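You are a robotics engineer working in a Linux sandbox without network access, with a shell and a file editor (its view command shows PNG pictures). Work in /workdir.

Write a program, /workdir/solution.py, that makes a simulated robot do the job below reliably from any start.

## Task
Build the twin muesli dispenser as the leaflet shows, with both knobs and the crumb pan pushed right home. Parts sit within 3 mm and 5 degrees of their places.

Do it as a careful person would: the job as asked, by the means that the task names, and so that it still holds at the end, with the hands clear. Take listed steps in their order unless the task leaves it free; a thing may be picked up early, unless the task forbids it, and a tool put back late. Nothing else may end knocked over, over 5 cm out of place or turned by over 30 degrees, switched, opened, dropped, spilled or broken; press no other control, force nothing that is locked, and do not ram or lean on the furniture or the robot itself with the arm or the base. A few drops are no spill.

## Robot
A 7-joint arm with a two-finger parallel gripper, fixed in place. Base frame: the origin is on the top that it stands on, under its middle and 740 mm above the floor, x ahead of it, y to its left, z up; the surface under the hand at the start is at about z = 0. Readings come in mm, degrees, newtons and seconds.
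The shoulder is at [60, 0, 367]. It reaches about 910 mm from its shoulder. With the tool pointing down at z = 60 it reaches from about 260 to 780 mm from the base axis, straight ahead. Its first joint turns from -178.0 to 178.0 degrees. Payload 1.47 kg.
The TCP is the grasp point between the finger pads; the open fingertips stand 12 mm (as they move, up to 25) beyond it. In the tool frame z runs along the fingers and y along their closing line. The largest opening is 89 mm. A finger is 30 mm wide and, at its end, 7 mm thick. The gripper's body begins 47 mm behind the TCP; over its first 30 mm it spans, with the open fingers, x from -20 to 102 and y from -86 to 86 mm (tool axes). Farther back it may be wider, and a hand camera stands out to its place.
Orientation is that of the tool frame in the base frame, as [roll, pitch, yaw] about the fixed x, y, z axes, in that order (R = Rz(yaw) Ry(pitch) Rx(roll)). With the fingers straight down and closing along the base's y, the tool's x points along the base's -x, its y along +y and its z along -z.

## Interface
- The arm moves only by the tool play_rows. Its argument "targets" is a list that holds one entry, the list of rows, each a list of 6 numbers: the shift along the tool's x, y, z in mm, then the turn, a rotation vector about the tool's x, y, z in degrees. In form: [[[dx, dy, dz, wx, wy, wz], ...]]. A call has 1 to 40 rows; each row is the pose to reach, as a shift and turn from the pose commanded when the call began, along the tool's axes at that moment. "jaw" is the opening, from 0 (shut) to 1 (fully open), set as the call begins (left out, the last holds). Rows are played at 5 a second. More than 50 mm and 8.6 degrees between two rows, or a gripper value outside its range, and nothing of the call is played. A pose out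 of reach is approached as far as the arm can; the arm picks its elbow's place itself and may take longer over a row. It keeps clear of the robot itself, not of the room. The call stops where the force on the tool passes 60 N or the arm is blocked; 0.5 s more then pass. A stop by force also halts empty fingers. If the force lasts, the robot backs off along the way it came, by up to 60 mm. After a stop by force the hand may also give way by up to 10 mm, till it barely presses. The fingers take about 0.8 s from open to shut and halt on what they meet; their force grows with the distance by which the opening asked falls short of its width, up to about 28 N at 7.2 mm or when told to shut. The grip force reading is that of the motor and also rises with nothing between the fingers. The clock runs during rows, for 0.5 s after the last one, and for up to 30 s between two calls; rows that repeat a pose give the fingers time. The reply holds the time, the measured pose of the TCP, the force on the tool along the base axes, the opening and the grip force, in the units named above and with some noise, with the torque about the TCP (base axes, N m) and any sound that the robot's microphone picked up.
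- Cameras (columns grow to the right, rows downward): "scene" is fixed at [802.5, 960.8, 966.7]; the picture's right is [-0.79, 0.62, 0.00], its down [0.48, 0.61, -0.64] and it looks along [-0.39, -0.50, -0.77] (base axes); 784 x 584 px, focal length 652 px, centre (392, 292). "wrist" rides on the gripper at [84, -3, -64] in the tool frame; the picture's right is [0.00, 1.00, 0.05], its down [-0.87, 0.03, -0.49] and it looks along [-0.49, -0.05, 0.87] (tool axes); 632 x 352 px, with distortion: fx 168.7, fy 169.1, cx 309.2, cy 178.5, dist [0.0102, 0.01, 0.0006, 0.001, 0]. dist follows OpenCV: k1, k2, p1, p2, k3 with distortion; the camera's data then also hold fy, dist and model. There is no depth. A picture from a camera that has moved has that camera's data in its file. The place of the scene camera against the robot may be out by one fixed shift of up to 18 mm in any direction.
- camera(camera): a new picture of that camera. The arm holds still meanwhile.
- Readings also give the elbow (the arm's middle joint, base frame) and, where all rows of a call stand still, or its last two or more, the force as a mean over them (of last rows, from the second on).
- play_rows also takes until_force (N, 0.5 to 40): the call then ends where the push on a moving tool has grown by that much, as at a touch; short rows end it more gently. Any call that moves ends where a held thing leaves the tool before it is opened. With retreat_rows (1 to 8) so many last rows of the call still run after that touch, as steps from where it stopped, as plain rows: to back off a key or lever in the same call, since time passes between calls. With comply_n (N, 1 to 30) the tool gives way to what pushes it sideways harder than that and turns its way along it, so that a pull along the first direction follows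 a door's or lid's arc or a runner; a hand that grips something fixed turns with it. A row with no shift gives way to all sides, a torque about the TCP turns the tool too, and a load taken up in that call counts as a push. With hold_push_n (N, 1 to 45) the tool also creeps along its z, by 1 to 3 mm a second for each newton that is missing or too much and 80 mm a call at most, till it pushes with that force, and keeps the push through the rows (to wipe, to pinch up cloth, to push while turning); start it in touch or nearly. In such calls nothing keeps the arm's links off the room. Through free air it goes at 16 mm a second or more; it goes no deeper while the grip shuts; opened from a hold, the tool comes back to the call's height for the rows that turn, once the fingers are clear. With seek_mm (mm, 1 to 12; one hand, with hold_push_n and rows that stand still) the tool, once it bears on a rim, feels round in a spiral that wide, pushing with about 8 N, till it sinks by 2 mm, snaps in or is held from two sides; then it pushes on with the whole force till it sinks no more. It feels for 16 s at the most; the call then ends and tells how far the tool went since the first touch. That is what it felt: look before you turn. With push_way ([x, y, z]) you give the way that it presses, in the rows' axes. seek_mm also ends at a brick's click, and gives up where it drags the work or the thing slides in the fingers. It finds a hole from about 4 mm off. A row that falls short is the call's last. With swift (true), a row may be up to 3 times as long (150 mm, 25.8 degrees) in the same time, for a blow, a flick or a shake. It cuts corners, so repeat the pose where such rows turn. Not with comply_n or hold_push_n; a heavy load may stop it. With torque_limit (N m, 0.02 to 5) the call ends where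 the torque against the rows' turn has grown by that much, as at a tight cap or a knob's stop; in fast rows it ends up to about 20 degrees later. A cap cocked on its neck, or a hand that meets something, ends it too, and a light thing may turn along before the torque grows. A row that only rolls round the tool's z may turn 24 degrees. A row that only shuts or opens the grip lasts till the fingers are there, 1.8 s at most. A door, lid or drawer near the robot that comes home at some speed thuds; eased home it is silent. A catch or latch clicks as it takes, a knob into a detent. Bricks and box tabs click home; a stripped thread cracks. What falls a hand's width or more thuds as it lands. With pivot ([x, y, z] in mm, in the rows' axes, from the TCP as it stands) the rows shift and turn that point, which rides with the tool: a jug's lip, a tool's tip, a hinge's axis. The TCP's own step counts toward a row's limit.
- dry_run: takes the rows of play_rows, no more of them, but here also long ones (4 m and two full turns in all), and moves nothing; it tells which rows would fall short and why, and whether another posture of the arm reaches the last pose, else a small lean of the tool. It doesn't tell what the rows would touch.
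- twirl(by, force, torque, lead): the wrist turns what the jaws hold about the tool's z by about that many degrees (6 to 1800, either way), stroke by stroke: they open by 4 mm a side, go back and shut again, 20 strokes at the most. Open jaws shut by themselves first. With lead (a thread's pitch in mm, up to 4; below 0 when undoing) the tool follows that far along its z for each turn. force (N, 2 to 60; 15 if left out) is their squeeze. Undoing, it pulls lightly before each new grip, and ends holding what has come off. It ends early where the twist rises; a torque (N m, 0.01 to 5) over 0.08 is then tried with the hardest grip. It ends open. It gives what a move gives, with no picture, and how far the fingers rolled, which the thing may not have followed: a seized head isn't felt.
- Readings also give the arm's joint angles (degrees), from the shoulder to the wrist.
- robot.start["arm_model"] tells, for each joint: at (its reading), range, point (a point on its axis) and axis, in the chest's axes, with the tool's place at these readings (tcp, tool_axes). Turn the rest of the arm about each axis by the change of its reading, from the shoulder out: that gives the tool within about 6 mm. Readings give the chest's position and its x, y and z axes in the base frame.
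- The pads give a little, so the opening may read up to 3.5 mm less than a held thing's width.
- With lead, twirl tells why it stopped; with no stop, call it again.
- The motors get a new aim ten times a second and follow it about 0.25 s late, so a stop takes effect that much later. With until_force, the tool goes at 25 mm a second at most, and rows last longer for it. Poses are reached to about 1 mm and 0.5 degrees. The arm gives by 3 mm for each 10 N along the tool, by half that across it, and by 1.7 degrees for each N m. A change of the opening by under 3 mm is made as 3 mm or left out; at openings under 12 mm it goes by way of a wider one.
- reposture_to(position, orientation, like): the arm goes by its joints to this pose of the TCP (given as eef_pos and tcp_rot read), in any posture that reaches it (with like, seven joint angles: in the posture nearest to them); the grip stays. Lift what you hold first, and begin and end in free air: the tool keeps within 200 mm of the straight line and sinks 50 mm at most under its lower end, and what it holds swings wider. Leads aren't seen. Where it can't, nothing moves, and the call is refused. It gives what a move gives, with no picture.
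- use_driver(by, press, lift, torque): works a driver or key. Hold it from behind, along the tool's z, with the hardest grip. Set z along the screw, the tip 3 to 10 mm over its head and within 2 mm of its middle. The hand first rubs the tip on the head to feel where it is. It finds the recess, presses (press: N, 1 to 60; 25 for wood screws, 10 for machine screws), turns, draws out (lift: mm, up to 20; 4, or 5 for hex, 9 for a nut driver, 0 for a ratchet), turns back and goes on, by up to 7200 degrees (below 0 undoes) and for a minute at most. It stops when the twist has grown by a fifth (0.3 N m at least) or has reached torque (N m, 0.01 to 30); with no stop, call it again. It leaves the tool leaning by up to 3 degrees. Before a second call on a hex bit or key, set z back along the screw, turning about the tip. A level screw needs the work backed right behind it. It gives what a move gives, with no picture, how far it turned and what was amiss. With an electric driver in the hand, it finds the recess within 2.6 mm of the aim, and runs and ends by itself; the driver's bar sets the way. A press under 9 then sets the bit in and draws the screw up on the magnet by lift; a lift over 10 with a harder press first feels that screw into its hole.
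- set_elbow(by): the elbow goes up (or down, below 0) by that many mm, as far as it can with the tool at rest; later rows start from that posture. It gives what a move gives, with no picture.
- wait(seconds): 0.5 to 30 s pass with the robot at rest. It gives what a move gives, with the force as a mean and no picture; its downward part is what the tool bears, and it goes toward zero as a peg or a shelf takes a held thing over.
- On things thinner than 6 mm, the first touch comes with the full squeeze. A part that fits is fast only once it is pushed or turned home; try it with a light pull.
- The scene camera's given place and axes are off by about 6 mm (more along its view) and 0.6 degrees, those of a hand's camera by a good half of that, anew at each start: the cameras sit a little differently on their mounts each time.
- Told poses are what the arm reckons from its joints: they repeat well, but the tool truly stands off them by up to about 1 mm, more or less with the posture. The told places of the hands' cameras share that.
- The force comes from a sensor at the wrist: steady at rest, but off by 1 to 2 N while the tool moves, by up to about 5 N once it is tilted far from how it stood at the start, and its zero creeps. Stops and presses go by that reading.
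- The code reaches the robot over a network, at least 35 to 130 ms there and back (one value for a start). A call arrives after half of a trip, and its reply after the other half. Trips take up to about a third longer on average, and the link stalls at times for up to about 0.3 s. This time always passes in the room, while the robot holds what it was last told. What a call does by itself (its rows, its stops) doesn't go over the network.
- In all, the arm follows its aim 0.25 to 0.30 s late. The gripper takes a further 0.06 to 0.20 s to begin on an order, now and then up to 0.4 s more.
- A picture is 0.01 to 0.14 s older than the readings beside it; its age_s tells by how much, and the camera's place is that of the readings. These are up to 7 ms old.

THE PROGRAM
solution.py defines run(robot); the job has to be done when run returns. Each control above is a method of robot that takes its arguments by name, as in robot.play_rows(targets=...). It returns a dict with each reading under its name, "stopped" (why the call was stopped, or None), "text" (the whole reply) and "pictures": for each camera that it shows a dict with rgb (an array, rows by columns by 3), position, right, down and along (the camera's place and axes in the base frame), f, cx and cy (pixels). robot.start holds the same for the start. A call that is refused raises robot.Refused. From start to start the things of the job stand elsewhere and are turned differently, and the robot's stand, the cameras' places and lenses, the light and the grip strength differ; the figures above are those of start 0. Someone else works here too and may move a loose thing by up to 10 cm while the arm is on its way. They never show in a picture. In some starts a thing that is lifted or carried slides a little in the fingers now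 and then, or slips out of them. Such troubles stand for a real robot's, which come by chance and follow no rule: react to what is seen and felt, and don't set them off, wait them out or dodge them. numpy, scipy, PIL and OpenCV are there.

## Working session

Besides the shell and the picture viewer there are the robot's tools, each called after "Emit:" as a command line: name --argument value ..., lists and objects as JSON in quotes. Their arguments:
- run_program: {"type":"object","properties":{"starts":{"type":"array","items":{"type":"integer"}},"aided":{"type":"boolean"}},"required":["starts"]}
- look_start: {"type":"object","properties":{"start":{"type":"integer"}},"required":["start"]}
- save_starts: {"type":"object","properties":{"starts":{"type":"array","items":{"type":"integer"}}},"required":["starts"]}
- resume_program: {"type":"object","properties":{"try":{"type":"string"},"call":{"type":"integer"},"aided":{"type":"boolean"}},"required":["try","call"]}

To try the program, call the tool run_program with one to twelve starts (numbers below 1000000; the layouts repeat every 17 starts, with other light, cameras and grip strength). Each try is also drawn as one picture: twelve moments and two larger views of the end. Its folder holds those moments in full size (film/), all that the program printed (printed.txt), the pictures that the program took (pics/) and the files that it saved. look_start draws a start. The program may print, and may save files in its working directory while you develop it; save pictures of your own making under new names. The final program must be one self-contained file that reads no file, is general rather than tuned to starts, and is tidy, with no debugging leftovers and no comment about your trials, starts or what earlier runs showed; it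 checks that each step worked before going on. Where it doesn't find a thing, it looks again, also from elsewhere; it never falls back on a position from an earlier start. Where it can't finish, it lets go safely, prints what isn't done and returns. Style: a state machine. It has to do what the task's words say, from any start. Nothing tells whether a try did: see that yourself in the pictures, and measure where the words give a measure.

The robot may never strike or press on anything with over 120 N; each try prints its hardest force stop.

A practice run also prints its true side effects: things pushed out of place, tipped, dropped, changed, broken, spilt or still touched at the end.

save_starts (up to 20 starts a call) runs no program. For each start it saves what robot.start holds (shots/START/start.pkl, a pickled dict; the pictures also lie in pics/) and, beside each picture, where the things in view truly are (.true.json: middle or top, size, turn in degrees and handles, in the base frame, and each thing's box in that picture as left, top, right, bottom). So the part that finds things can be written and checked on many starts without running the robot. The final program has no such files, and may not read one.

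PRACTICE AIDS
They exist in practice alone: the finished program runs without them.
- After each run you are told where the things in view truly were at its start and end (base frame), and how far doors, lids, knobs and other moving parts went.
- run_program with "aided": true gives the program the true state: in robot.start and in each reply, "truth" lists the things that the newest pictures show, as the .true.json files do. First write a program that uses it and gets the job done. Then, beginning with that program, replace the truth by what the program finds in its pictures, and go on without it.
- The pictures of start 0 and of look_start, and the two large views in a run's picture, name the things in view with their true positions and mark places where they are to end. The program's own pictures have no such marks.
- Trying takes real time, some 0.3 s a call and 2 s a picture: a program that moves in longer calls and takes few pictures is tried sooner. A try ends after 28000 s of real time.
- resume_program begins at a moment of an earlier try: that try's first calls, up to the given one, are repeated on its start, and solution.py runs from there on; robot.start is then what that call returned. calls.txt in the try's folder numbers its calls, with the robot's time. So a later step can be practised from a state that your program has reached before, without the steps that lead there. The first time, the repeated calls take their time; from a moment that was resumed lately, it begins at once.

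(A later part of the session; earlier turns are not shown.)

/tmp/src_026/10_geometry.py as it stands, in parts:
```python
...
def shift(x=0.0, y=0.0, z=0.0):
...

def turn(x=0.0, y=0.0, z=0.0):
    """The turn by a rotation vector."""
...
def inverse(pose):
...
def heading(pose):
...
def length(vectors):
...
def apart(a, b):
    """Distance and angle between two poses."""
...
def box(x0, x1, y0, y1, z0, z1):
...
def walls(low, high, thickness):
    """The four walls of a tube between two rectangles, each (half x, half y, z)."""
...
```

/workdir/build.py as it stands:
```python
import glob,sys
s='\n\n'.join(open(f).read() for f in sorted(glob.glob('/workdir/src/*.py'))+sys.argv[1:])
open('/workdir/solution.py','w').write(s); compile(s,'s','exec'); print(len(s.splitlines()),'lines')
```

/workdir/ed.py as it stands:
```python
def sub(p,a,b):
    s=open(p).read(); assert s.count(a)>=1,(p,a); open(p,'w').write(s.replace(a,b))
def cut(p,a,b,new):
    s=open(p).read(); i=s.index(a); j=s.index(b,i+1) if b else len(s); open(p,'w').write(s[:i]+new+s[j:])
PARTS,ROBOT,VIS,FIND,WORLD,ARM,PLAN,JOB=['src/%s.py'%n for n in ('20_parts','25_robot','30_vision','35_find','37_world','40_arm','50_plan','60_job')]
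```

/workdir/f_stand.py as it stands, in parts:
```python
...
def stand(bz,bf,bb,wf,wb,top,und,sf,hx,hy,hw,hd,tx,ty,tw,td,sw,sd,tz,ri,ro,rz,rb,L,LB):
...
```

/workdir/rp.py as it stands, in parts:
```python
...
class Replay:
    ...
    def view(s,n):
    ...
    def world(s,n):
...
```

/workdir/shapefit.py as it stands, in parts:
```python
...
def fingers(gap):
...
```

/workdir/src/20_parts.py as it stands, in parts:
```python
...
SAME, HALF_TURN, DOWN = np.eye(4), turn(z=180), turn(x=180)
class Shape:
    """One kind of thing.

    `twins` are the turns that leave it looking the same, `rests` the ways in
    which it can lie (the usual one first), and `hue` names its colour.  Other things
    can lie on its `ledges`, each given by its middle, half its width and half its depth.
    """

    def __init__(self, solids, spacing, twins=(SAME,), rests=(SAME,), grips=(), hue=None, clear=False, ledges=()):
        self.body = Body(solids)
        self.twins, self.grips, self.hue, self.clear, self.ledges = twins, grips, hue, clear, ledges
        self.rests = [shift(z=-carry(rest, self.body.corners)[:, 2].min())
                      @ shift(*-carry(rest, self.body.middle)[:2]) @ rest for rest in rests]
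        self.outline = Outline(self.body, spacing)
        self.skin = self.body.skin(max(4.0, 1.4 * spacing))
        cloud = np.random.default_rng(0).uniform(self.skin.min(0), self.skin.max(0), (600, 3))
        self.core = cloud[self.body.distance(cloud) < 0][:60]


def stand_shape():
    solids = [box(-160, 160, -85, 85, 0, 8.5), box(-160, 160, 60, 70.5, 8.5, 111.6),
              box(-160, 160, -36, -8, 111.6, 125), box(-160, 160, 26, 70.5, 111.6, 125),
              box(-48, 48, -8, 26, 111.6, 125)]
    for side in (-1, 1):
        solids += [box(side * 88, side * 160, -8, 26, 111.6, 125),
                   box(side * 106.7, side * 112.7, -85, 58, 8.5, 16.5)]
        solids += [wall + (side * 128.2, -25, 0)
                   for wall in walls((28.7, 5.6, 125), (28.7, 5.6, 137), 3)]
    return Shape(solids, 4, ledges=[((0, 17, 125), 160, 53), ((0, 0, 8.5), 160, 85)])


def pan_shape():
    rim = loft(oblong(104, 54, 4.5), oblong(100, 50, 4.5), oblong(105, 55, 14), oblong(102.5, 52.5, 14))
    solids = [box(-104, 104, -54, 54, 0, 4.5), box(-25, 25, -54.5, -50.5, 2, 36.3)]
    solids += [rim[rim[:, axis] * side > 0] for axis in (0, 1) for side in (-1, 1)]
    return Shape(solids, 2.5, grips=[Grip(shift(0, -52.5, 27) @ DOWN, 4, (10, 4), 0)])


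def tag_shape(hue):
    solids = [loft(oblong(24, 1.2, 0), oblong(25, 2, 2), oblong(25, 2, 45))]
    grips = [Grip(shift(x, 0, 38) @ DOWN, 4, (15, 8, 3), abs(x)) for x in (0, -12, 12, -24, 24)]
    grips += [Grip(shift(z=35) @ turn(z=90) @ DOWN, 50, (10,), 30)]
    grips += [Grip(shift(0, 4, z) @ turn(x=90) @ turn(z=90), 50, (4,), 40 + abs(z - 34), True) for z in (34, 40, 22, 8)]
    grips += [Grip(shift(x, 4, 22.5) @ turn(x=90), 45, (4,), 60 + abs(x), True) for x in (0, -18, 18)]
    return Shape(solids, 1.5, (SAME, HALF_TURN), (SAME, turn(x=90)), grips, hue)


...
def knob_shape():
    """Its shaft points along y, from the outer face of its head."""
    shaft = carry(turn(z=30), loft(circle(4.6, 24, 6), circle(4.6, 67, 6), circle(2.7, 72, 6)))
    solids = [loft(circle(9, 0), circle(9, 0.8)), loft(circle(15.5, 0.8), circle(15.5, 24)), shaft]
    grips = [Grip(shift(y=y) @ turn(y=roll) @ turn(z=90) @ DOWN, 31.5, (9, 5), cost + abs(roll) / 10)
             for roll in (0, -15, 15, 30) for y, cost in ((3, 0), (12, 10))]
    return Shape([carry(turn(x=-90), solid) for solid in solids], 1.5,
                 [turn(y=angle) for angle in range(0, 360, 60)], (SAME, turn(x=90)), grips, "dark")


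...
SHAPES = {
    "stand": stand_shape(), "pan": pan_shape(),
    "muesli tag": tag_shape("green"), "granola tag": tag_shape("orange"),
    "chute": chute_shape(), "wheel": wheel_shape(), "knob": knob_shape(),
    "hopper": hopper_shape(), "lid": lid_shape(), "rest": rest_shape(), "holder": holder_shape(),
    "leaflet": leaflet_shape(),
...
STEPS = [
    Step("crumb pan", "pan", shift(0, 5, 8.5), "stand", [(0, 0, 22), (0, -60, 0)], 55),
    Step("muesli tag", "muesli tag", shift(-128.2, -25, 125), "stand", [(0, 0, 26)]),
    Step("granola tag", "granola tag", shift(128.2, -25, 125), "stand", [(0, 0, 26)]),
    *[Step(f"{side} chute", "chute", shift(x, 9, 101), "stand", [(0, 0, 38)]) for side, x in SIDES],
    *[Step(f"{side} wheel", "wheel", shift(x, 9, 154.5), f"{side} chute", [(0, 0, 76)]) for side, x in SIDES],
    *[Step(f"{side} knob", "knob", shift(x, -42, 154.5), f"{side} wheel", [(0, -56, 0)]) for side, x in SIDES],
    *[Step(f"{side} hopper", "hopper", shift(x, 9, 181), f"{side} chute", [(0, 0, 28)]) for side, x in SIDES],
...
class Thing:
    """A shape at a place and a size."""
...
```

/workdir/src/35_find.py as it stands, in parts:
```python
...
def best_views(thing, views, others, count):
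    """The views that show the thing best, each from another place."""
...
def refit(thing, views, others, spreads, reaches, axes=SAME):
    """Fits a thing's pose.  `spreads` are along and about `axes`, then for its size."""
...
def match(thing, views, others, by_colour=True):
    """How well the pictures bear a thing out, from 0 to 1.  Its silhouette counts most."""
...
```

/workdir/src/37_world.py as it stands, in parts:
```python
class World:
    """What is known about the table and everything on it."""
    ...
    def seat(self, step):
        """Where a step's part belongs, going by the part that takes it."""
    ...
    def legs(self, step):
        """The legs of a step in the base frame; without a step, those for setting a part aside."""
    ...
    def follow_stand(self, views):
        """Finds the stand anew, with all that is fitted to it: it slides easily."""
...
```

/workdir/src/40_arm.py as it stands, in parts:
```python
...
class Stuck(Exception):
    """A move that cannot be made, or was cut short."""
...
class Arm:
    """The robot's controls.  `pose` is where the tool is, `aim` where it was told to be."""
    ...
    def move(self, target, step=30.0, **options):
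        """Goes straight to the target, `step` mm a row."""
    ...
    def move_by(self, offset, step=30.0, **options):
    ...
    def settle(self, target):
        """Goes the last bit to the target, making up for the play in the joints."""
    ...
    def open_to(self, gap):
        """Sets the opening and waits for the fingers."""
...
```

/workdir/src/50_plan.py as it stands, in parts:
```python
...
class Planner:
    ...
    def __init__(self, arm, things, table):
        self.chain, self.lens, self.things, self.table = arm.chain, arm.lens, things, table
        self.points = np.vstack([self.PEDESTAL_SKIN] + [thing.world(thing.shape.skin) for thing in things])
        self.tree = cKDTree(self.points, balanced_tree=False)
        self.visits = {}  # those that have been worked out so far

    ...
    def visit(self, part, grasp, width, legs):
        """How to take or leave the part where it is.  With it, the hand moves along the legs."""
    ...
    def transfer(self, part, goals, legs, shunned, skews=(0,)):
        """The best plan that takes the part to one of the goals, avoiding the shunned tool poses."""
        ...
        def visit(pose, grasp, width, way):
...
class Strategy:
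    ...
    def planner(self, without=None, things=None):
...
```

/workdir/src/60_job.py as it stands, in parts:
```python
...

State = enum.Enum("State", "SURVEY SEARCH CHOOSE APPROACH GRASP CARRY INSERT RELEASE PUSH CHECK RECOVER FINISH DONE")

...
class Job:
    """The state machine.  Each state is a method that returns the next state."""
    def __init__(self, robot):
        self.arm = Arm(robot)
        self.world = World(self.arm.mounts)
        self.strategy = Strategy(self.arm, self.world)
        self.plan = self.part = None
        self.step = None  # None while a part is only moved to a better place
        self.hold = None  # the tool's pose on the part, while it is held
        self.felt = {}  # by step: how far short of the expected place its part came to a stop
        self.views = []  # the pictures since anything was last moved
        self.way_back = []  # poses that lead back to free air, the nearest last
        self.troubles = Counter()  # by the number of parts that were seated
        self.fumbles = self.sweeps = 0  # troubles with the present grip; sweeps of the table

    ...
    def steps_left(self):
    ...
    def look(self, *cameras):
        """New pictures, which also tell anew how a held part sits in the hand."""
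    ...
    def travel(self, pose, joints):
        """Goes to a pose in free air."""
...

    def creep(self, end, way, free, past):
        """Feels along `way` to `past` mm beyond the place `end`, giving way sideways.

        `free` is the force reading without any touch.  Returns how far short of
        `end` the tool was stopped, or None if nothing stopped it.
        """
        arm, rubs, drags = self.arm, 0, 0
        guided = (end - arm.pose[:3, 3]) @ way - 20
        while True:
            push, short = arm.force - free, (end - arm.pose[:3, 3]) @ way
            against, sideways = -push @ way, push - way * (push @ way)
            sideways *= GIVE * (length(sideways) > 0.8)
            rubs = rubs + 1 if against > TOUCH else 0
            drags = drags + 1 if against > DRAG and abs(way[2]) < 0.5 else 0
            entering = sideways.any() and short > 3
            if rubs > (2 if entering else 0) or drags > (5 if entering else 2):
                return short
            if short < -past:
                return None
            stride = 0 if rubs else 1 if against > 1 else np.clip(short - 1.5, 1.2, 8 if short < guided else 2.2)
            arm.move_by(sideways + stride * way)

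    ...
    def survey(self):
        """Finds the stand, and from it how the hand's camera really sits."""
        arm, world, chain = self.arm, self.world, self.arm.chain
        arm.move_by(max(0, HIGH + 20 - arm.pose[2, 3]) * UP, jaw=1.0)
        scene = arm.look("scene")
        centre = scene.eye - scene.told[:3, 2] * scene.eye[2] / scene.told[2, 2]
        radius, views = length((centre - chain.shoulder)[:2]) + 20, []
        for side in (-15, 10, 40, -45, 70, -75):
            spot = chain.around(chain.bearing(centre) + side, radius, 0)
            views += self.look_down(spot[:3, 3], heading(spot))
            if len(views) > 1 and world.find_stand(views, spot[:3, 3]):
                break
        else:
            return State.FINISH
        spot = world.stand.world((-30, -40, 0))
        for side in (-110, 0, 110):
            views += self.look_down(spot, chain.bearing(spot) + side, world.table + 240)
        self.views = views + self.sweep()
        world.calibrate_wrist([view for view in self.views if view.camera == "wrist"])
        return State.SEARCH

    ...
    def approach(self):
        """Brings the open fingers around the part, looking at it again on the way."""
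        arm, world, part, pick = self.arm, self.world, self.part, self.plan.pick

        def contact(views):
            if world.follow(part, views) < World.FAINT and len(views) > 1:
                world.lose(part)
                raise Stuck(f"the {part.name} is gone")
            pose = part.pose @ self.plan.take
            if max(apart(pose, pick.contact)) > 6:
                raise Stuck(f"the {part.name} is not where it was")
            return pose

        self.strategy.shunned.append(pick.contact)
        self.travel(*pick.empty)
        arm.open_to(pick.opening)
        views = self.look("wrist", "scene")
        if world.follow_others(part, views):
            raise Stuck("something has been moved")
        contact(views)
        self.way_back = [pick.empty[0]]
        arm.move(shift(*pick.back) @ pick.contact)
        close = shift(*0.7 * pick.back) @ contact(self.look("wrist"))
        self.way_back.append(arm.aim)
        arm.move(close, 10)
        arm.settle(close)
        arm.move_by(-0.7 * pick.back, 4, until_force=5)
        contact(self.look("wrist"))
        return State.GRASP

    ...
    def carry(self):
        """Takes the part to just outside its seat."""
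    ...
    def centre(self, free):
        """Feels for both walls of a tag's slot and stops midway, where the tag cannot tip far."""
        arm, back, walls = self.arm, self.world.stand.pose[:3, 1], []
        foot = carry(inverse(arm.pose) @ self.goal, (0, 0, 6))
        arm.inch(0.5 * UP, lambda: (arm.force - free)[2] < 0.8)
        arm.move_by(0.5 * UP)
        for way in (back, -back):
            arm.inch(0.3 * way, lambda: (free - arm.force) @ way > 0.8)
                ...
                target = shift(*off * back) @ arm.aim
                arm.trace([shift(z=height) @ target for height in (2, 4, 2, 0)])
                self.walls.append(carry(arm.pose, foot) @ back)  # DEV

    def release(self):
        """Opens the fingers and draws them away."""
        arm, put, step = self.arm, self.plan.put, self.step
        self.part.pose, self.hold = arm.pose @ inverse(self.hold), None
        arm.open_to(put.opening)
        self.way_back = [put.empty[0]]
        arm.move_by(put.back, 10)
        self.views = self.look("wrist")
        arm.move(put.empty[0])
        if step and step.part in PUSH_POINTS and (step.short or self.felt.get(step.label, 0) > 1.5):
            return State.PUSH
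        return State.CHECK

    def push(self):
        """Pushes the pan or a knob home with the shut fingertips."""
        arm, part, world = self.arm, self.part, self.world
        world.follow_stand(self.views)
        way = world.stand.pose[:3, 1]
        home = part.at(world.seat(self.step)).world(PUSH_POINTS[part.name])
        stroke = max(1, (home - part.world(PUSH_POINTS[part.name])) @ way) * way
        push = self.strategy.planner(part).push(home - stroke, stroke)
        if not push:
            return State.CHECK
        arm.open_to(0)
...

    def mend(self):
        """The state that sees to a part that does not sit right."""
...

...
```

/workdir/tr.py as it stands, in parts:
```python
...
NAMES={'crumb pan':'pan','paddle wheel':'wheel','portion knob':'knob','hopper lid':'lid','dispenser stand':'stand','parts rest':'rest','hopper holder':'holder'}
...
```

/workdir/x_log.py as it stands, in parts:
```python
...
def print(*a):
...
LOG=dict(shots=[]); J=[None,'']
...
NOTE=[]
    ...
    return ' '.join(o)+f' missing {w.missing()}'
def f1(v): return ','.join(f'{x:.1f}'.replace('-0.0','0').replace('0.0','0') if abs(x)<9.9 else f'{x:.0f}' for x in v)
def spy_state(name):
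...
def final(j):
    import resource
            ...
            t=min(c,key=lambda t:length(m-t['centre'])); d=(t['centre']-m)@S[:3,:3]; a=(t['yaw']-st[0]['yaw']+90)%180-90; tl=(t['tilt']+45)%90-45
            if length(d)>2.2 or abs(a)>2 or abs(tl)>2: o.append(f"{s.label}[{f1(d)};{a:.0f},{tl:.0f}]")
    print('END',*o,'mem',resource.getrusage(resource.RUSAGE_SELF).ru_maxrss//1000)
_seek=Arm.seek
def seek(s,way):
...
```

```bash
cd /workdir; export OMP_NUM_THREADS=1; cat > t_stat.py <<'E'
from rp import *
import collections
A=collections.defaultdict(list); SZ=collections.defaultdict(list)
for run in sorted(glob.glob('runs/0[2-9]*/log.pkl')):
    R=Replay(run[:-8]); seen={}
    for n,x in R.shots.items():
        T=x['truth'] or []; st=[t for t in T if 'stand' in t['name']]
        if not st or not x['things']: continue
        w,_=R.world(n); s=st[0]['size'][0]/320; S=shift(*st[0]['centre'])@turn(z=heading(w.stand.pose))
        for t in T: seen['sz',NAMES.get(t['name'],t['name'])]=np.array(t['size'])/s
        for k in x['seated']:
            step=[q for q in STEPS if q.label==k][0]; m=w.seated[k].middle
            for t in T:
                if NAMES.get(t['name'],t['name'])==step.part and length(m-t['centre'])<7 and not ('tag' in k and t['tilt']>0):
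                    side=k.split()[0]; after=(side+' knob') in x['seated']
                    seen[k,after]=carry(inverse(S),t['centre'])/s*(np.sign(step.seat[0,3]) or 1,1,1)
    for k,v in seen.items():
        if k[0]=='sz': SZ[k[1]].append(v)
        else: A[k[0].split()[1],k[1]].append(v)
for k,v in A.items(): print(k,len(v),np.mean(v,0),np.std(v,0))
for k,v in SZ.items(): print(k,len(v),np.mean(v,0))
E
python3 t_stat.py
```

```text
('pan', False) 18 [ -0.42   5.14 -40.61] [0.72 0.33 0.46]
('tag', False) 24 [128.11 -23.8   79.08] [0.68 0.46 0.48]
('chute', False) 34 [67.85 10.62 79.49] [0.62 0.56 0.5 ]
('wheel', False) 33 [67.51 11.72 86.25] [0.83 1.   0.5 ]
('chute', True) 30 [67.88 10.38 79.53] [0.65 0.66 0.52]
('wheel', True) 30 [67.65 11.74 86.33] [0.97 0.69 0.45]
('knob', True) 30 [67.68 -4.63 86.2 ] [0.97 0.82 0.52]
('hopper', True) 29 [ 67.99  10.26 187.05] [0.79 0.76 0.52]
('lid', True) 16 [ 67.96  10.19 270.87] [0.89 1.06 0.73]
pan 31 [209.92 110.04  35.94]
muesli tag 31 [50.02  4.02 45.04]
chute 31 [55.95 46.04 93.99]
wheel 31 [45.04 40.31 55.95]
knob 31 [31.89 31.89 72.07]
hopper 31 [110.04  85.02 148.96]
lid 31 [114.03  88.94  32.96]
granola tag 31 [50.02  4.02 45.04]
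stand 31 [320.   169.94 136.95]
rest 31 [113.02  80.1   23.11]
holder 31 [100.04  80.1   23.11]
leaflet 27 [424.4  194.61 268.05]
```

```bash
cd /workdir; export OMP_NUM_THREADS=1; cat > t2.py <<'E'
from rp import *
def variant(front=-36,h=9,tag=-25,wall=60,back=70.5,base=0,top=8.5,under=111.6):
    solids = [box(-160, 160, -85+base, 85+base, 0, top), box(-160, 160, wall, back, top, under),
              box(-160, 160, front, h-17, under, 125), box(-160, 160, h+17, back, under, 125), box(-48, 48, h-17, h+17, under, 125)]
    for side in (-1, 1):
        solids += [box(side * 88, side * 160, h-17, h+17, under, 125), box(side * 106.7, side * 112.7, -85+base, 58, top, 16.5)]
        solids += [w + (side * 128.2, tag, 0) for w in walls((28.7, 5.6, 125), (28.7, 5.6, 137), 3)]
    return Shape(solids, 4)
VAR=dict(old=variant(),a=variant(-35,10,-24,60,70.5),b=variant(-35,10,-24,61,71.5),c=variant(-36,10,-24,60,70.5),d=variant(-35,10,-24,62,72))
out={k:[] for k in VAR}
for run in sorted(glob.glob('runs/02[46]*/log.pkl')):
    R=Replay(run[:-8]); n0=[n for n,x in R.shots.items() if x['state']=='approach'][0]; w,_=R.world(n0)
    V=[R.view(n) for n,x in R.shots.items() if x['state']=='survey' and x['cam']=='wrist'][-15:]
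    V=best_views(w.stand,V,w.things,7); c=[t for n in R.shots if n<n0 for t in R.shots[n]['truth'] if 'stand' in t['name']][0]['centre']
    for k,sh in VAR.items():
        SHAPES['stand']=sh; t=Thing('stand',w.stand.pose,w.stand.size); refit(t,V,w.things[1:],(2,2,2,0,0,1,.01),(2,1.5,1.2))
        out[k].append([100*match(t,V,w.things[1:]),*((t.middle-c)@t.pose[:3,:3])])
for k,v in out.items(): print(k,np.mean(v,0),np.std(v,0))
E
python3 t2.py; grep -h -B6 '^#[0-9]* insert' runs/026_*/log.txt | grep -E '==|insert' | paste - - | sed -E 's/.*== (left |right )?([a-z ]*) cost.*off ([^ ]*) (.*)/\2 \3 \4/; s/ Fmax [^)]*//g' | sort | cut -c1-110 | awk '{printf "%s | ", $0} END{print ""}'
```

```text
old [71.5   0.21  0.77 -0.49] [3.17 0.59 0.44 0.42]
a [70.9   0.21 -0.13 -0.47] [3.14 0.59 0.44 0.42]
b [71.61  0.21 -0.15 -0.53] [3.33 0.59 0.43 0.41]
c [70.01  0.2  -0.04 -0.39] [2.96 0.58 0.45 0.39]
d [71.41  0.21 -0.22 -0.58] [3.54 0.59 0.43 0.41]
chute -0.1,-0.4,0.2 creep(0.2) | chute -0.1,-1.5,-0.1 creep(-0.1) | chute -0.1,0.8,-0.2 creep(-0.2) | chute 0,-0.2,0.2 creep(0.2) | chute 0,0.1,0.2 creep(0.2) | chute 0,0.3,-0.3 creep(-0.3) | chute 0.1,-0.5,-0.1 creep(-0.1) | chute 0.3,0,0.2 creep(0.2) | chute 0.3,0.2,0.4 creep(0.4) | chute 0.4,-0.4,0.4 creep(0.4) | chute 0.4,0.3,-1.5 creep(-1.5) | chute 0.4,0.9,0.1 creep(0.1) | crumb pan -0.1,0,1.9 creep(1.8) | crumb pan -0.4,-0.4,1.3 creep(1.2) | crumb pan -0.6,0.3,2.4 creep(2.6) | crumb pan -1.4,-0.3,2.1 creep(9.1) creep(7.7) creep(7.8) creep(7.8) creep(2.1) | crumb pan 0.1,-0.2,2.7 creep(2.7) | crumb pan 0.4,0,2.0 creep(2.0) | granola tag -0.2,-0.1,0.2 creep(0.1) | granola tag 0.1,0.4,0.8 creep(0.7) | granola tag 0.6,0.3,-0.2 creep(-0.3) | granola tag 0.9,-1.2,5.5 creep(5.0) SEEK(-0.1,0.5,0.4) creep(5.4) | granola tag 1.3,-1.0,1.9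 creep(13) SEEK(0.8,0,-11) | granola tag 4.1,-0.5,3.5 creep(11) SEEK(1.5,1.1,-7.5) creep(3.7) | hopper -0.1,-0.3,0.3 creep(0) | hopper -0.3,0.7,1.7 creep(12) SEEK(-0.9,-0.3,-10) creep(1.5) | hopper -0.4,0,1.0 creep(11) SEEK(-1.2,-0.8,-11) creep(0.5) | hopper -1.2,-2.0,-0.2 creep(12) SEEK(-1.0,-1.1,-12) creep(0.2) | hopper 0,0.6,0.1 creep(0.2) | hopper 0.1,-0.7,1.1 creep(1.1) | hopper 0.3,-2.2,-4.4 creep(7.4) SEEK(2.4,-0.9,-12) creep(-4.4) | hopper 0.4,0.5,-1.7 creep(12) SEEK(-3.4,0.8,-13) | hopper 0.7,0.5,0.1 creep(0.1) | hopper 1.1,-0.8,0.6 creep(15) SEEK(-0.5,0.2,-14) creep(0.7) | hopper 1.5,-1.2,-2.9 creep(7.6) SEEK(1.9,0.8,-11) creep(-3.0) | hopper 1.7,2.0,0.1 creep(11) SEEK(-1.7,3.1,-11) creep(-0.1) | knob -0.1,1.1,1.2 creep(-1.3) | knob -0.1,1.7,-0.1 creep(-1.8) | knob -0.2,0.7,0.3 creep(-0.7) | knob -0.2,3.3,0.4 creep(10) creep(-3.3) | knob -0.3,0.8,0.3 creep(-0.9) | knob -0.3,1.1,0.8 creep(-1.0) | knob -0.4,2.8,0.4 creep(-2.9) | knob -0.6,2.6,1.4 creep(-2.8) | knob 0.1,1.5,0.8 creep(-1.7) | knob 0.2,1.3,1.2 creep(-1.4) | knob 0.3,2.7,1.3 creep(-2.8) | knob 0.9,0.7,2.9 creep(48) creep(49) creep(-0.8) | lid -0.3,0.4,1.2 creep(1.3) | lid -0.5,0.2,0.4 creep(0.4) | lid -1.0,-0.4,0.8 creep(0.7) | lid 0.2,-0.4,0.6 creep(0.6) | lid 0.2,-0.6,0.6 creep(0.6) | lid 0.2,0,0.6 creep(0.7) | lid 0.3,0.3,1.5 creep(1.5) | lid 0.4,-0.5,1.0 creep(0.9) | lid 0.5,0.4,0.8 creep(0.8) | lid 1.2,-2.0,0.7 creep(5.7) SEEK(0.9,1.0,-5.0) | lid 1.3,-0.1,2.0 creep(8.7) SEEK(-0.5,0.4,-6.7) creep(2.0) | lid 2.0,-2.5,0.4 creep(5.5) SEEK(1.1,1.0,-5.1) creep(0.4) | muesli tag -0.1,-0.2,-0.2 creep(-0.4) | muesli tag -0.1,0.1,1.7 creep(1.5) | muesli tag -0.3,-0.4,0.3 creep(0.1) | muesli tag 0.1,-0.6,-0.2 creep(-0.3) | muesli tag 0.6,-0.2,-0.5 creep(-0.4) | muesli tag 0.8,-0.1,4.9 creep(4.8) SEEK(-0.6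,0.2,0) creep(4.7) | park hopper -0.2,0.6,10 creep(9.7) | park lid -0.4,-0.3,-1.5 creep(-1.5) | park wheel -0.5,-0.5,-0.2 creep(-0.2) | park wheel 0.7,-0.9,0.1 creep(0.1) | wheel -0.2,-0.4,0.7 creep(0.7) | wheel -0.2,0,0.5 creep(0.5) | wheel -0.2,0.5,-0.2 creep(-0.2) | wheel -0.5,-0.5,0.4 creep(0.4) | wheel -0.5,0.5,0.3 creep(0.3) | wheel -0.9,0.6,0.5 creep(0.5) | wheel 0.1,-0.3,0.4 creep(0.4) | wheel 0.3,0.2,0 creep(0) | wheel 0.4,-0.1,0.8 creep(0.9) | wheel 0.4,0.3,0.4 creep(0.4) | wheel 0.7,-0.9,0.4 creep(0.4) | wheel 0.8,-0.2,0.3 creep(0.3) | 
```

```bash
cd /workdir; export OMP_NUM_THREADS=1 OPENBLAS_NUM_THREADS=1; python3 - <<'E'
from ed import *
cut(PARTS,'def stand_shape','def pan_shape','''def stand_shape():
    solids = [box(-160, 160, -85, 85, 0, 8.5), box(-160, 160, 61, 71.5, 8.5, 111.6),
              box(-160, 160, -35, -7, 111.6, 125), box(-160, 160, 27, 71.5, 111.6, 125),
              box(-48, 48, -7, 27, 111.6, 125)]
    for side in (-1, 1):
        solids += [box(side * 88, side * 160, -7, 27, 111.6, 125),
                   box(side * 106.7, side * 112.7, -85, 58, 8.5, 16.5)]
        solids += [wall + (side * 128.2, -24, 0)
                   for wall in walls((28.7, 5.6, 125), (28.7, 5.6, 137), 3)]
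    return Shape(solids, 4, ledges=[((0, 18, 125), 160, 53), ((0, 0, 8.5), 160, 85)])


''')
sub(PARTS,'shift(0, 5, 8.5), "stand", [(0, 0, 22)','shift(0, 5, 10), "stand", [(0, 0, 21)')
sub(PARTS,'128.2, -25, 125','128.2, -24, 125')
sub(PARTS,'shift(x, 9, ','shift(x, 10, ')
sub(PARTS,'shift(x, -42, 154.5)','shift(x, -40.5, 154.5)')
sub(PARTS,'[(0, -56, 0)]','[(0, -57, 0)]')
sub(PARTS,'for y, cost in ((3, 0), (12, 10))]','for y, cost in ((1, 0), (12, 10))]')
sub(PARTS,'''its middle, half its width and half its depth.
    """

    def __init__(self, solids, spacing, twins=(SAME,), rests=(SAME,), grips=(), hue=None, clear=False, ledges=()):''','''its middle, half its width and half its depth.
    What tips over easily is given a wider `berth` by the hand.
    """

    def __init__(self, solids, spacing, twins=(SAME,), rests=(SAME,), grips=(), hue=None,
                 clear=False, ledges=(), berth=0):''')
sub(PARTS,'''        cloud = np.random''','''        self.bounds = self.skin + berth * np.sign(self.skin - self.body.middle)
        cloud = np.random''')
sub(PARTS,"(SAME, turn(x=90)), grips, hue)","(SAME, turn(x=90)), grips, hue, berth=2.5)")
sub(PLAN,"[thing.world(thing.shape.skin) for thing in things])","[thing.world(thing.shape.bounds) for thing in things])")
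sub(JOB,'''State = enum.Enum("State", "SURVEY SEARCH CHOOSE APPROACH GRASP CARRY INSERT RELEASE PUSH CHECK RECOVER FINISH DONE")''',
'''State = enum.Enum("State", "SURVEY SEARCH CHOOSE APPROACH GRASP CARRY INSERT RELEASE STEADY WITHDRAW "
                           "PUSH CHECK REVISIT RECOVER FINISH DONE")''')
sub(JOB,'''        self.troubles = Counter()''','''        self.revisits = [step for step in STEPS if step.part.endswith("tag")]  # still to be made
        self.troubles = Counter()''')
sub(JOB,'''            return State.FINISH
        self.plan, self.step = self.strategy''','''            return State.FINISH
        if self.revisits and self.steps_left[0].part == "hopper":
            return State.REVISIT
        self.plan, self.step = self.strategy''')
sub(JOB,"for height in (2, 4, 2, 0)]","for height in (1.5, 1.5, 0)]")
cut(JOB,'    def release(','        self.way_back = [put.empty[0]]','''    def release(self):
        """Opens the fingers."""
        self.part.pose, self.hold = self.arm.pose @ inverse(self.hold), None
        self.arm.open_to(self.plan.put.opening)
        return State.STEADY if self.step and self.step.part.endswith("tag") else State.WITHDRAW

    def steady(self):
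        """With the open fingers around a tag in its slot, sets it upright again if it has tipped."""
        arm, limit = self.arm, 2.7 if self.step in self.revisits else 4.4
        for _ in range(4):
            if abs(self.world.sway(self.part, self.step, *self.look("wrist"))) < limit:
                break
            free = arm.force
            arm.open_to(0)
            with contextlib.suppress(Stuck):
                self.centre(free)
            arm.open_to(self.plan.put.opening)
        return State.WITHDRAW

    def withdraw(self):
        """Draws the open fingers away."""
        arm, put, step = self.arm, self.plan.put, self.step
''')
sub(JOB,'''    def mend(self''','''    def revisit(self):
        """Brings the open fingers around a tag again, since fitting the knobs may have shaken it."""
        arm, self.step = self.arm, self.revisits.pop()
        self.part = tag = self.world.seated[self.step.label]
        plan = self.strategy.planner(tag).transfer(tag, [tag.pose], self.world.legs(self.step), [])
        if not plan:
            return State.CHOOSE
        self.plan = plan
        self.travel(*plan.put.empty)
        arm.open_to(plan.put.opening)
        self.world.follow_stand(self.look("wrist", "scene"))
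        self.close_in(plan.put, lambda: tag.pose @ plan.hold)
        return State.STEADY

    def mend(self''')
cut(JOB,'''        self.way_back = [pick.empty[0]]
        arm.move(shift(*pick.back)''','''        contact(self.look("wrist"))
        return State.GRASP''','''        self.close_in(pick, lambda: contact(self.look("wrist")))
''')
sub(JOB,'''    def creep(self''','''    def close_in(self, visit, contact):
        """Goes gently from free air to a part.  `contact()` gives the tool's pose there, as of the last moment."""
        arm, self.way_back = self.arm, [visit.empty[0]]
        arm.move(shift(*visit.back) @ visit.contact)
        close = shift(*0.7 * visit.back) @ contact()
        self.way_back.append(arm.aim)
        arm.move(close, 10)
        arm.settle(close)
        arm.move_by(-0.7 * visit.back, 4, until_force=5)

    def creep(self''')
sub(JOB,'''        self.close_in(plan.put, lambda''','''        if max(apart(tag.pose, plan.goal)) > 4:
            raise Stuck("the stand has shifted")
        self.close_in(plan.put, lambda''')
sub('x_log.py','_seek=Arm.seek','''_sway=World.sway
def sway(s,t,*a):
    r=_sway(s,t,*a); NOTE.append(f"sway {r:.1f}/{[x['tilt'] for x in LOG['shots'][-1]['truth'] or [] if x['name']==t.name]}"); return r
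World.sway=sway
_centre=Job.centre
def centre(s,f):
    _centre(s,f); NOTE.append(f"centre({f1(np.array(s.walls)-np.mean(s.walls[:2]))})")
Job.centre=centre
_seek=Arm.seek''')
sub('x_log.py',"if length(d)>2.2 or abs(a)>2 or abs(tl)>2","if length(d)>2.4 or abs(a)>2 or abs(tl)>2")
sub('x_log.py',"return ','.join(f'{x:.1f}'.replace('-0.0','0').replace('0.0','0') if","return ','.join(f'{round(float(x),1)+0:g}' if")
E
sed -i 's/^VAR=.*/VAR=dict(b=variant(-35,10,-24,61,71.5),c=variant(-35,10,-24,61,71.5,top=10),d=variant(-35,10,-24,60,71.5,top=9),e=variant(-34,10,-24,60,72),f=variant(-35,10,-24,60,72,under=113))/' t2.py; python3 build.py x_log.py; python3 t2.py; (timeout 400 python3 t_plan.py 7 9 10 > a.txt 2>&1 &  timeout 400 python3 t_plan.py 11 15 16 14 > b.txt 2>&1; wait); cat a.txt b.txt
```

```text
2292 lines
b [71.61  0.21 -0.15 -0.53] [3.33 0.59 0.43 0.41]
c [71.53  0.21 -0.14 -0.54] [3.35 0.59 0.42 0.42]
d [71.62  0.21 -0.14 -0.54] [3.41 0.59 0.43 0.41]
e [71.2   0.21 -0.27 -0.68] [3.17 0.58 0.44 0.42]
f [71.55  0.2  -0.22 -0.64] [3.38 0.58 0.43 0.4 ]
7: chut 30(w46 L15,15;17,6 j5 -36) [13] whee 30(w56 L15,15;9,17 j5 28) [22] knob 33(w32 L0,0;7,25 j5 0) [11] knob 41(w32 L0,0;18,23 j5 0) [11] t 28
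9: whee 54(w56 L15,15;28,15 j5 -157) [22] knob 34(w32 L0,0;12,22 j5 -0) [21] knob 41(w32 L0,0;11,22 j5 -0) [11] lid 54(w22 L45,45;7,6 j5 18) [12] t 32
10: chut 41(w46 L15,15;15,12 j5 5) [33] whee 64(w56 L15,15;4,41 j5 19) [21] knob 33(w32 L15,15;11,11 j5 23) [11] knob 44(w32 L0,0;19,17 j5 -0) [11] t 59
11: chut 52(w3 L15,15;25,3 j5 165) [12] whee 44(w56 L0,0;29,15 j5 -0) [11] knob 33(w32 L0,0;12,21 j5 -0) [11] knob 39(w32 L0,0;14,24 j5 -0) [11] t 31
15: whee 31(w56 L15,15;6,14 j5 17) [22] knob 33(w31 L0,0;11,22 j5 0) [11] knob 34(w31 L0,0;8,26 j5 0) [11] t 34
16: PARK lid 29(w22 L30,30;2,5 j5 1) [12] chut 40(w56 L30,30;14,3 j5 -16) [12] whee 33(w56 L0,0;28,5 j5 0) [11] whee 81(w56 L15,15;59,18 j5 169) [22] t 31
14: whee 40(w56 L15,15;4,16 j5 10) [12] PARK whee 108(w45 L45,45;46,9 j5 -63) [21] knob 55(w31 L0,0;8,18 j5 -0) [11] t 54
```

```bash
cd /workdir; grep -iE 'slip|left the|leaves|thud' runs/*/log.txt runs/*/printed.txt | cut -c1-230 | head -30; grep -E 'held\[[^]]*\]' -o runs/02[46]*/log.txt | awk -F'[][,|]' '{ if ($3>2.5 || $4>3 || $4<-3) print $0}' | cut -c6-
```

```text
runs/024_start37/log.txt:    #243 play_rows stopped in row 8: the held thing left the tool; the commanded pose is  {'heard': 'thud'} F [-0.2, -0.5, -0.5]
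runs/024_start37/log.txt:GRASP: stopped in row 8: the held thing left the tool; the commanded pose is now the measured one
runs/012_start2/printed.txt:    #114 play_rows  {"joints allow a turn about the tool's z of": [230.0, -140.0], 'heard': 'thud'} F [0.0, -0.3, 0.3]
runs/014_start2/printed.txt:    #54 play_rows stopped in row 3: the held thing left the tool; the commanded pose is   F [0.1, 0.1, 0.0]
runs/014_start2/printed.txt:INSERT: stopped in row 3: the held thing left the tool; the commanded pose is now the measured one
runs/024_start37/printed.txt:GRASP: stopped in row 8: the held thing left the tool; the commanded pose is now the measured one
024_start42/log.txt:held[0.1,5.1,-0.1|54]
024_start42/log.txt:held[-0.3,-4.2,-6.1|35]
024_start47/log.txt:held[0,5.3,-0.9|29]
024_start47/log.txt:held[0,5.2,-0.6|26]
024_start50/log.txt:held[-1.2,4.1,-6.3|43]
026_start37/log.txt:held[0,4.8,0|62]
026_start37/log.txt:held[0,5.3,0.8|46]
026_start40/log.txt:held[1.2,-1.6,7.0|38]
026_start40/log.txt:held[-1.3,5.0,0.3|41]
026_start42/log.txt:held[1.2,-0.9,6.2|48]
026_start42/log.txt:held[-1.0,0.6,-6.2|50]
026_start43/log.txt:held[0,3.4,0|49]
```

Emit:
run_program --starts '[52,53,58,62,66,56]' --aided true

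```text
start 52: the program ran to its end; ended at 980 s after 778 calls; force stops 0; side effects: none; picture: runs/030_start52/film.png
truly, at the start (base frame, mm): crumb pan middle [521.0, 262.0, 10.0], turned 84.0 degrees; muesli tag middle [511.0, 504.0, 21.0], turned 98.0 degrees; chute middle [145.0, 339.0, 39.0], turned 88.0 degrees; paddle wheel middle [396.0, 54.0, 13.0], turned 83.0 degrees; portion knob middle [474.0, 2.0, 14.0], turned 95.0 degrees; hopper middle [225.0, -8.0, 76.0], turned -89.0 degrees; hopper lid middle [385.0, -168.0, 9.0], turned 120.0 degrees; granola tag middle [508.0, 59.0, 21.0], turned 66.0 degrees; chute middle [256.0, 613.0, 39.0], turned 76.0 degrees; paddle wheel middle [418.0, 533.0, 13.0], turned 81.0 degrees; portion knob middle [506.0, 421.0, 14.0], turned 99.0 degrees; hopper middle [371.0, 763.0, 67.0], turned 2.0 degrees; hopper lid middle [542.0, 678.0, 9.0], turned 35.0 degrees; leaflet middle [68.0, 641.0, 123.0], turned 85.0 degrees; dispenser stand middle [336.0, 313.0, 61.0], turned 84.0 degrees
truly, at the end (base frame, mm): crumb pan middle [331.0, 313.0, 20.0], turned 84.0 degrees; muesli tag middle [348.0, 183.0, 140.0], turned 84.0 degrees; chute middle [332.0, 381.0, 140.0], turned 85.0 degrees; paddle wheel middle [318.0, 247.0, 147.0], turned 85.0 degrees; portion knob middle [347.0, 380.0, 147.0], turned 85.0 degrees; hopper middle [332.0, 380.0, 247.0], turned 85.0 degrees; hopper lid middle [332.0, 381.0, 331.0], turned 85.0 degrees; granola tag middle [373.0, 437.0, 140.0], turned 84.0 degrees; chute middle [320.0, 247.0, 140.0], turned 85.0 degrees; paddle wheel middle [331.0, 381.0, 147.0], turned 85.0 degrees; portion knob middle [335.0, 246.0, 147.0], turned 85.0 degrees; hopper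 middle [320.0, 247.0, 247.0], turned 85.0 degrees; hopper lid middle [319.0, 247.0, 331.0], turned -95.0 degrees
The dispenser is built.
END mem 913

start 53: the program ran to its end; ended at 1262 s after 1021 calls; force stops 0; side effects: mu lid a on the floor; mu holder b was pushed out of place; picture: runs/030_start53/film.png
truly, at the start (base frame, mm): crumb pan middle [302.0, 413.0, 16.0], turned 124.0 degrees; muesli tag middle [227.0, 635.0, 26.0], turned -48.0 degrees; chute middle [236.0, 115.0, 44.0], turned 133.0 degrees; paddle wheel middle [329.0, 169.0, 18.0], turned 107.0 degrees; portion knob middle [537.0, -15.0, 20.0], turned 166.0 degrees; hopper middle [270.0, 2.0, 79.0], turned -58.0 degrees; hopper lid middle [448.0, 197.0, 15.0], turned 131.0 degrees; granola tag middle [475.0, 15.0, 26.0], turned -21.0 degrees; chute middle [22.0, 480.0, 44.0], turned -62.0 degrees; paddle wheel middle [112.0, 603.0, 18.0], turned 139.0 degrees; portion knob middle [274.0, 591.0, 20.0], turned 138.0 degrees; hopper middle [-45.0, 632.0, 70.0], turned 139.0 degrees; hopper lid middle [99.0, 753.0, 15.0], turned -86.0 degrees; dispenser stand middle [172.0, 335.0, 65.0], turned 123.0 degrees
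truly, at the end (base frame, mm): crumb pan middle [168.0, 332.0, 26.0], turned 123.0 degrees; muesli tag middle [258.0, 244.0, 141.0], turned -57.0 degrees; chute middle [128.0, 385.0, 141.0], turned 123.0 degrees; paddle wheel middle [127.0, 385.0, 148.0], turned 122.0 degrees; portion knob middle [140.0, 393.0, 148.0], turned 122.0 degrees; hopper middle [-101.0, 699.0, 40.0], turned 20.0 degrees; hopper lid middle [106.0, 1061.0, -725.0], turned 24.0 degrees; granola tag middle [126.0, 452.0, 141.0], turned -57.0 degrees; chute middle [199.0, 274.0, 141.0], turned 123.0 degrees; paddle wheel middle [198.0, 273.0, 148.0], turned 123.0 degrees; portion knob middle [211.0, 282.0, 148.0], turned 123.0 degrees; hopper middle [163.0, 331.0, 230.0], turned 123.0 degrees; hopper lid middle [110.0, 752.0, 15.0], turned -87.0 degrees; parts rest middle [248.0, 617.0, 10.0], turned 138.0 degrees; hopper holder middle [-224.0, 725.0, 10.0], turned -28.0 degrees
INSERT: the lid does not go in
CARRY: the stand or the part has shifted
INSERT: the lid does not go in
INSERT: the lid does not go in
INSERT: the lid does not go in
INSERT: the lid does not go in
INSERT: the lid does not go in
Not fitted: left lid
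END granola tag[0,-1.6,0;0,6] left hopper[67,0.1,-15;0,-17] right hopper[-64,0.1,-15;0,-17] left lid[451,-182,-130;-30,0] right lid[321,-182,-130;-30,0] mem 904

start 58: the program ran to its end; ended at 946 s after 749 calls; force stops 0; side effects: none; picture: runs/030_start58/film.png
truly, at the start (base frame, mm): crumb pan middle [528.0, 56.0, 14.0], turned 76.0 degrees; muesli tag middle [549.0, 300.0, 24.0], turned 71.0 degrees; chute middle [208.0, -152.0, 42.0], turned 18.0 degrees; paddle wheel middle [338.0, -112.0, 17.0], turned 73.0 degrees; portion knob middle [410.0, -160.0, 18.0], turned 75.0 degrees; hopper middle [153.0, -251.0, 77.0], turned 81.0 degrees; hopper lid middle [344.0, -367.0, 13.0], turned -115.0 degrees; granola tag middle [458.0, -115.0, 24.0], turned 68.0 degrees; chute middle [297.0, 310.0, 42.0], turned -150.0 degrees; paddle wheel middle [404.0, 323.0, 17.0], turned 86.0 degrees; portion knob middle [515.0, 256.0, 18.0], turned 69.0 degrees; hopper middle [386.0, 561.0, 69.0], turned 70.0 degrees; hopper lid middle [549.0, 484.0, 13.0], turned 169.0 degrees; leaflet middle [174.0, 532.0, 138.0], turned 74.0 degrees; hopper holder middle [369.0, 463.0, 8.0], turned 55.0 degrees; parts rest middle [544.0, 284.0, 8.0], turned 64.0 degrees
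truly, at the end (base frame, mm): crumb pan middle [327.0, 93.0, 24.0], turned 75.0 degrees; muesli tag middle [323.0, -32.0, 139.0], turned 75.0 degrees; chute middle [306.0, 30.0, 139.0], turned 75.0 degrees; paddle wheel middle [337.0, 158.0, 146.0], turned -105.0 degrees; portion knob middle [320.0, 27.0, 145.0], turned 75.0 degrees; hopper middle [307.0, 30.0, 242.0], turned 75.0 degrees; hopper lid middle [307.0, 30.0, 323.0], turned -105.0 degrees; granola tag middle [384.0, 204.0, 139.0], turned 75.0 degrees; chute middle [339.0, 158.0, 139.0], turned -105.0 degrees; paddle wheel middle [305.0, 31.0, 146.0], turned 75.0 degrees; portion knob middle [352.0, 154.0, 145.0], turned 75.0 degrees; hopper middle [338.0, 159.0, 242.0], turned 75.0 degrees; hopper lid middle [338.0, 158.0, 323.0], turned 75.0 degrees; dispenser stand middle [332.0, 92.0, 63.0], turned 75.0 degrees
The dispenser is built.
END mem 879

start 62: the program ran to its end; ended at 1001 s after 772 calls; force stops 0; side effects: none; picture: runs/030_start62/film.png
truly, at the start (base frame, mm): crumb pan middle [460.0, 192.0, 13.0], turned 83.0 degrees; muesli tag middle [528.0, 1.0, 23.0], turned -86.0 degrees; chute middle [203.0, -23.0, 41.0], turned 79.0 degrees; paddle wheel middle [304.0, -45.0, 15.0], turned 103.0 degrees; portion knob middle [499.0, -70.0, 17.0], turned 98.0 degrees; hopper middle [279.0, -206.0, 77.0], turned -66.0 degrees; hopper lid middle [484.0, -196.0, 11.0], turned -94.0 degrees; granola tag middle [439.0, 434.0, 23.0], turned -69.0 degrees; chute middle [221.0, 670.0, 41.0], turned 128.0 degrees; paddle wheel middle [318.0, 443.0, 15.0], turned 57.0 degrees; portion knob middle [456.0, 348.0, 17.0], turned 161.0 degrees; hopper middle [148.0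, 525.0, 69.0], turned 38.0 degrees; hopper lid middle [394.0, 637.0, 11.0], turned 69.0 degrees; dispenser stand middle [273.0, 192.0, 63.0], turned 89.0 degrees; parts rest middle [445.0, 410.0, 6.0], turned 92.0 degrees; hopper holder middle [284.0, 545.0, 6.0], turned 114.0 degrees
truly, at the end (base frame, mm): crumb pan middle [268.0, 192.0, 23.0], turned 89.0 degrees; muesli tag middle [294.0, 66.0, 141.0], turned 89.0 degrees; chute middle [261.0, 125.0, 141.0], turned 89.0 degrees; paddle wheel middle [260.0, 125.0, 148.0], turned -91.0 degrees; portion knob middle [279.0, 260.0, 148.0], turned 89.0 degrees; hopper middle [261.0, 125.0, 247.0], turned 89.0 degrees; hopper lid middle [261.0, 125.0, 330.0], turned -92.0 degrees; granola tag middle [299.0, 318.0, 141.0], turned -91.0 degrees; chute middle [264.0, 260.0, 141.0], turned 89.0 degrees; paddle wheel middle [263.0, 260.0, 148.0], turned 89.0 degrees; portion knob middle [276.0, 125.0, 148.0], turned 89.0 degrees; hopper middle [264.0, 261.0, 247.0], turned 88.0 degrees; hopper lid middle [264.0, 260.0, 330.0], turned 88.0 degrees; dispenser stand middle [273.0, 192.0, 63.0], turned 89.0 degrees
APPROACH: the pan is not where it was
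APPROACH: the pan is not where it was
The dispenser is built.
END mem 811

start 66: the program ran to its end; ended at 1341 s after 1066 calls; force stops 0; side effects: none; picture: runs/030_start66/film.png
truly, at the start (base frame, mm): crumb pan middle [475.0, -279.0, 12.0], turned 22.0 degrees; muesli tag middle [283.0, -403.0, 22.0], turned -122.0 degrees; chute middle [-79.0, -355.0, 40.0], turned 89.0 degrees; paddle wheel middle [177.0, -301.0, 14.0], turned 56.0 degrees; portion knob middle [238.0, -437.0, 16.0], turned 41.0 degrees; hopper middle [27.0, -311.0, 76.0], turned -178.0 degrees; hopper lid middle [137.0, -485.0, 11.0], turned -45.0 degrees; granola tag middle [666.0, -155.0, 22.0], turned -132.0 degrees; chute middle [496.0, -8.0, 40.0], turned 95.0 degrees; paddle wheel middle [584.0, -92.0, 14.0], turned 39.0 degrees; portion knob middle [612.0, -197.0, 16.0], turned 43.0 degrees; hopper middle [655.0, 5.0, 67.0], turned -20.0 degrees; hopper lid middle [838.0, -34.0, 11.0], turned 84.0 degrees; dispenser stand middle [338.0, -146.0, 61.0], turned 34.0 degrees; parts rest middle [268.0, -414.0, 6.0], turned 41.0 degrees; parts rest middle [641.0, -173.0, 6.0], turned 43.0 degrees
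truly, at the end (base frame, mm): crumb pan middle [311.0, -108.0, 22.0], turned 42.0 degrees; muesli tag middle [235.0, -213.0, 139.0], turned -138.0 degrees; chute middle [257.0, -148.0, 139.0], turned -138.0 degrees; paddle wheel middle [356.0, -59.0, 146.0], turned -138.0 degrees; portion knob middle [366.0, -71.0, 145.0], turned 42.0 degrees; hopper middle [356.0, -60.0, 244.0], turned -138.0 degrees; hopper lid middle [257.0, -148.0, 326.0], turned 42.0 degrees; granola tag middle [421.0, -45.0, 139.0], turned -138.0 degrees; chute middle [356.0, -60.0, 139.0], turned 42.0 degrees; paddle wheel middle [257.0, -147.0, 146.0], turned -138.0 degrees; portion knob middle [267.0, -159.0, 145.0], turned 42.0 degrees; hopper middle [258.0, -148.0, 244.0], turned 42.0 degrees; hopper lid middle [356.0, -60.0, 326.0], turned 42.0 degrees; dispenser stand middle [313.0, -112.0, 61.0], turned 42.0 degrees
APPROACH: the pan is not where it was
APPROACH: the pan is not where it was
the right knob does not sit right
the right knob does not sit right
the right knob does not sit right
the right knob does not sit right
The dispenser is built.
END mem 883

start 56: the program ran to its end; ended at 1051 s after 818 calls; force stops 0; side effects: none; picture: runs/030_start56/film.png
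truly, at the start (base frame, mm): crumb pan middle [417.0, -303.0, 17.0], turned 35.0 degrees; muesli tag middle [281.0, -413.0, 28.0], turned 39.0 degrees; chute middle [42.0, -213.0, 46.0], turned -15.0 degrees; paddle wheel middle [114.0, -275.0, 19.0], turned 71.0 degrees; portion knob middle [231.0, -445.0, 21.0], turned 30.0 degrees; hopper middle [-38.0, -331.0, 82.0], turned -154.0 degrees; hopper lid middle [28.0, -509.0, 16.0], turned -13.0 degrees; granola tag middle [650.0, -171.0, 28.0], turned -126.0 degrees; chute middle [313.0, 5.0, 46.0], turned -119.0 degrees; paddle wheel middle [537.0, -108.0, 19.0], turned 42.0 degrees; portion knob middle [602.0, -209.0, 21.0], turned 45.0 degrees; hopper middle [527.0, 93.0, 74.0], turned -67.0 degrees; hopper lid middle [807.0, -18.0, 16.0], turned 38.0 degrees; parts rest middle [265.0, -427.0, 11.0], turned 30.0 degrees; dispenser stand middle [318.0, -154.0, 68.0], turned 34.0 degrees
truly, at the end (base frame, mm): crumb pan middle [314.0, -151.0, 27.0], turned 34.0 degrees; muesli tag middle [225.0, -245.0, 146.0], turned -146.0 degrees; chute middle [256.0, -183.0, 147.0], turned 34.0 degrees; paddle wheel middle [366.0, -107.0, 153.0], turned -146.0 degrees; portion knob middle [375.0, -121.0, 153.0], turned 34.0 degrees; hopper middle [256.0, -183.0, 254.0], turned 34.0 degrees; hopper lid middle [367.0, -109.0, 337.0], turned -146.0 degrees; granola tag middle [437.0, -103.0, 146.0], turned -146.0 degrees; chute middle [368.0, -108.0, 147.0], turned 34.0 degrees; paddle wheel middle [256.0, -181.0, 153.0], turned 34.0 degrees; portion knob middle [265.0, -194.0, 153.0], turned 34.0 degrees; hopper middle [367.0, -108.0, 254.0], turned -146.0 degrees; hopper lid middle [255.0, -184.0, 337.0], turned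 34.0 degrees
GRASP: stopped in row 9: the held thing left the tool; the commanded pose is now the measured one
APPROACH: something has been moved
The dispenser is built.
END left wheel[1.1,2.1,-0.5;0,0] right wheel[-1.6,2.4,-0.5;0,0] mem 883
```

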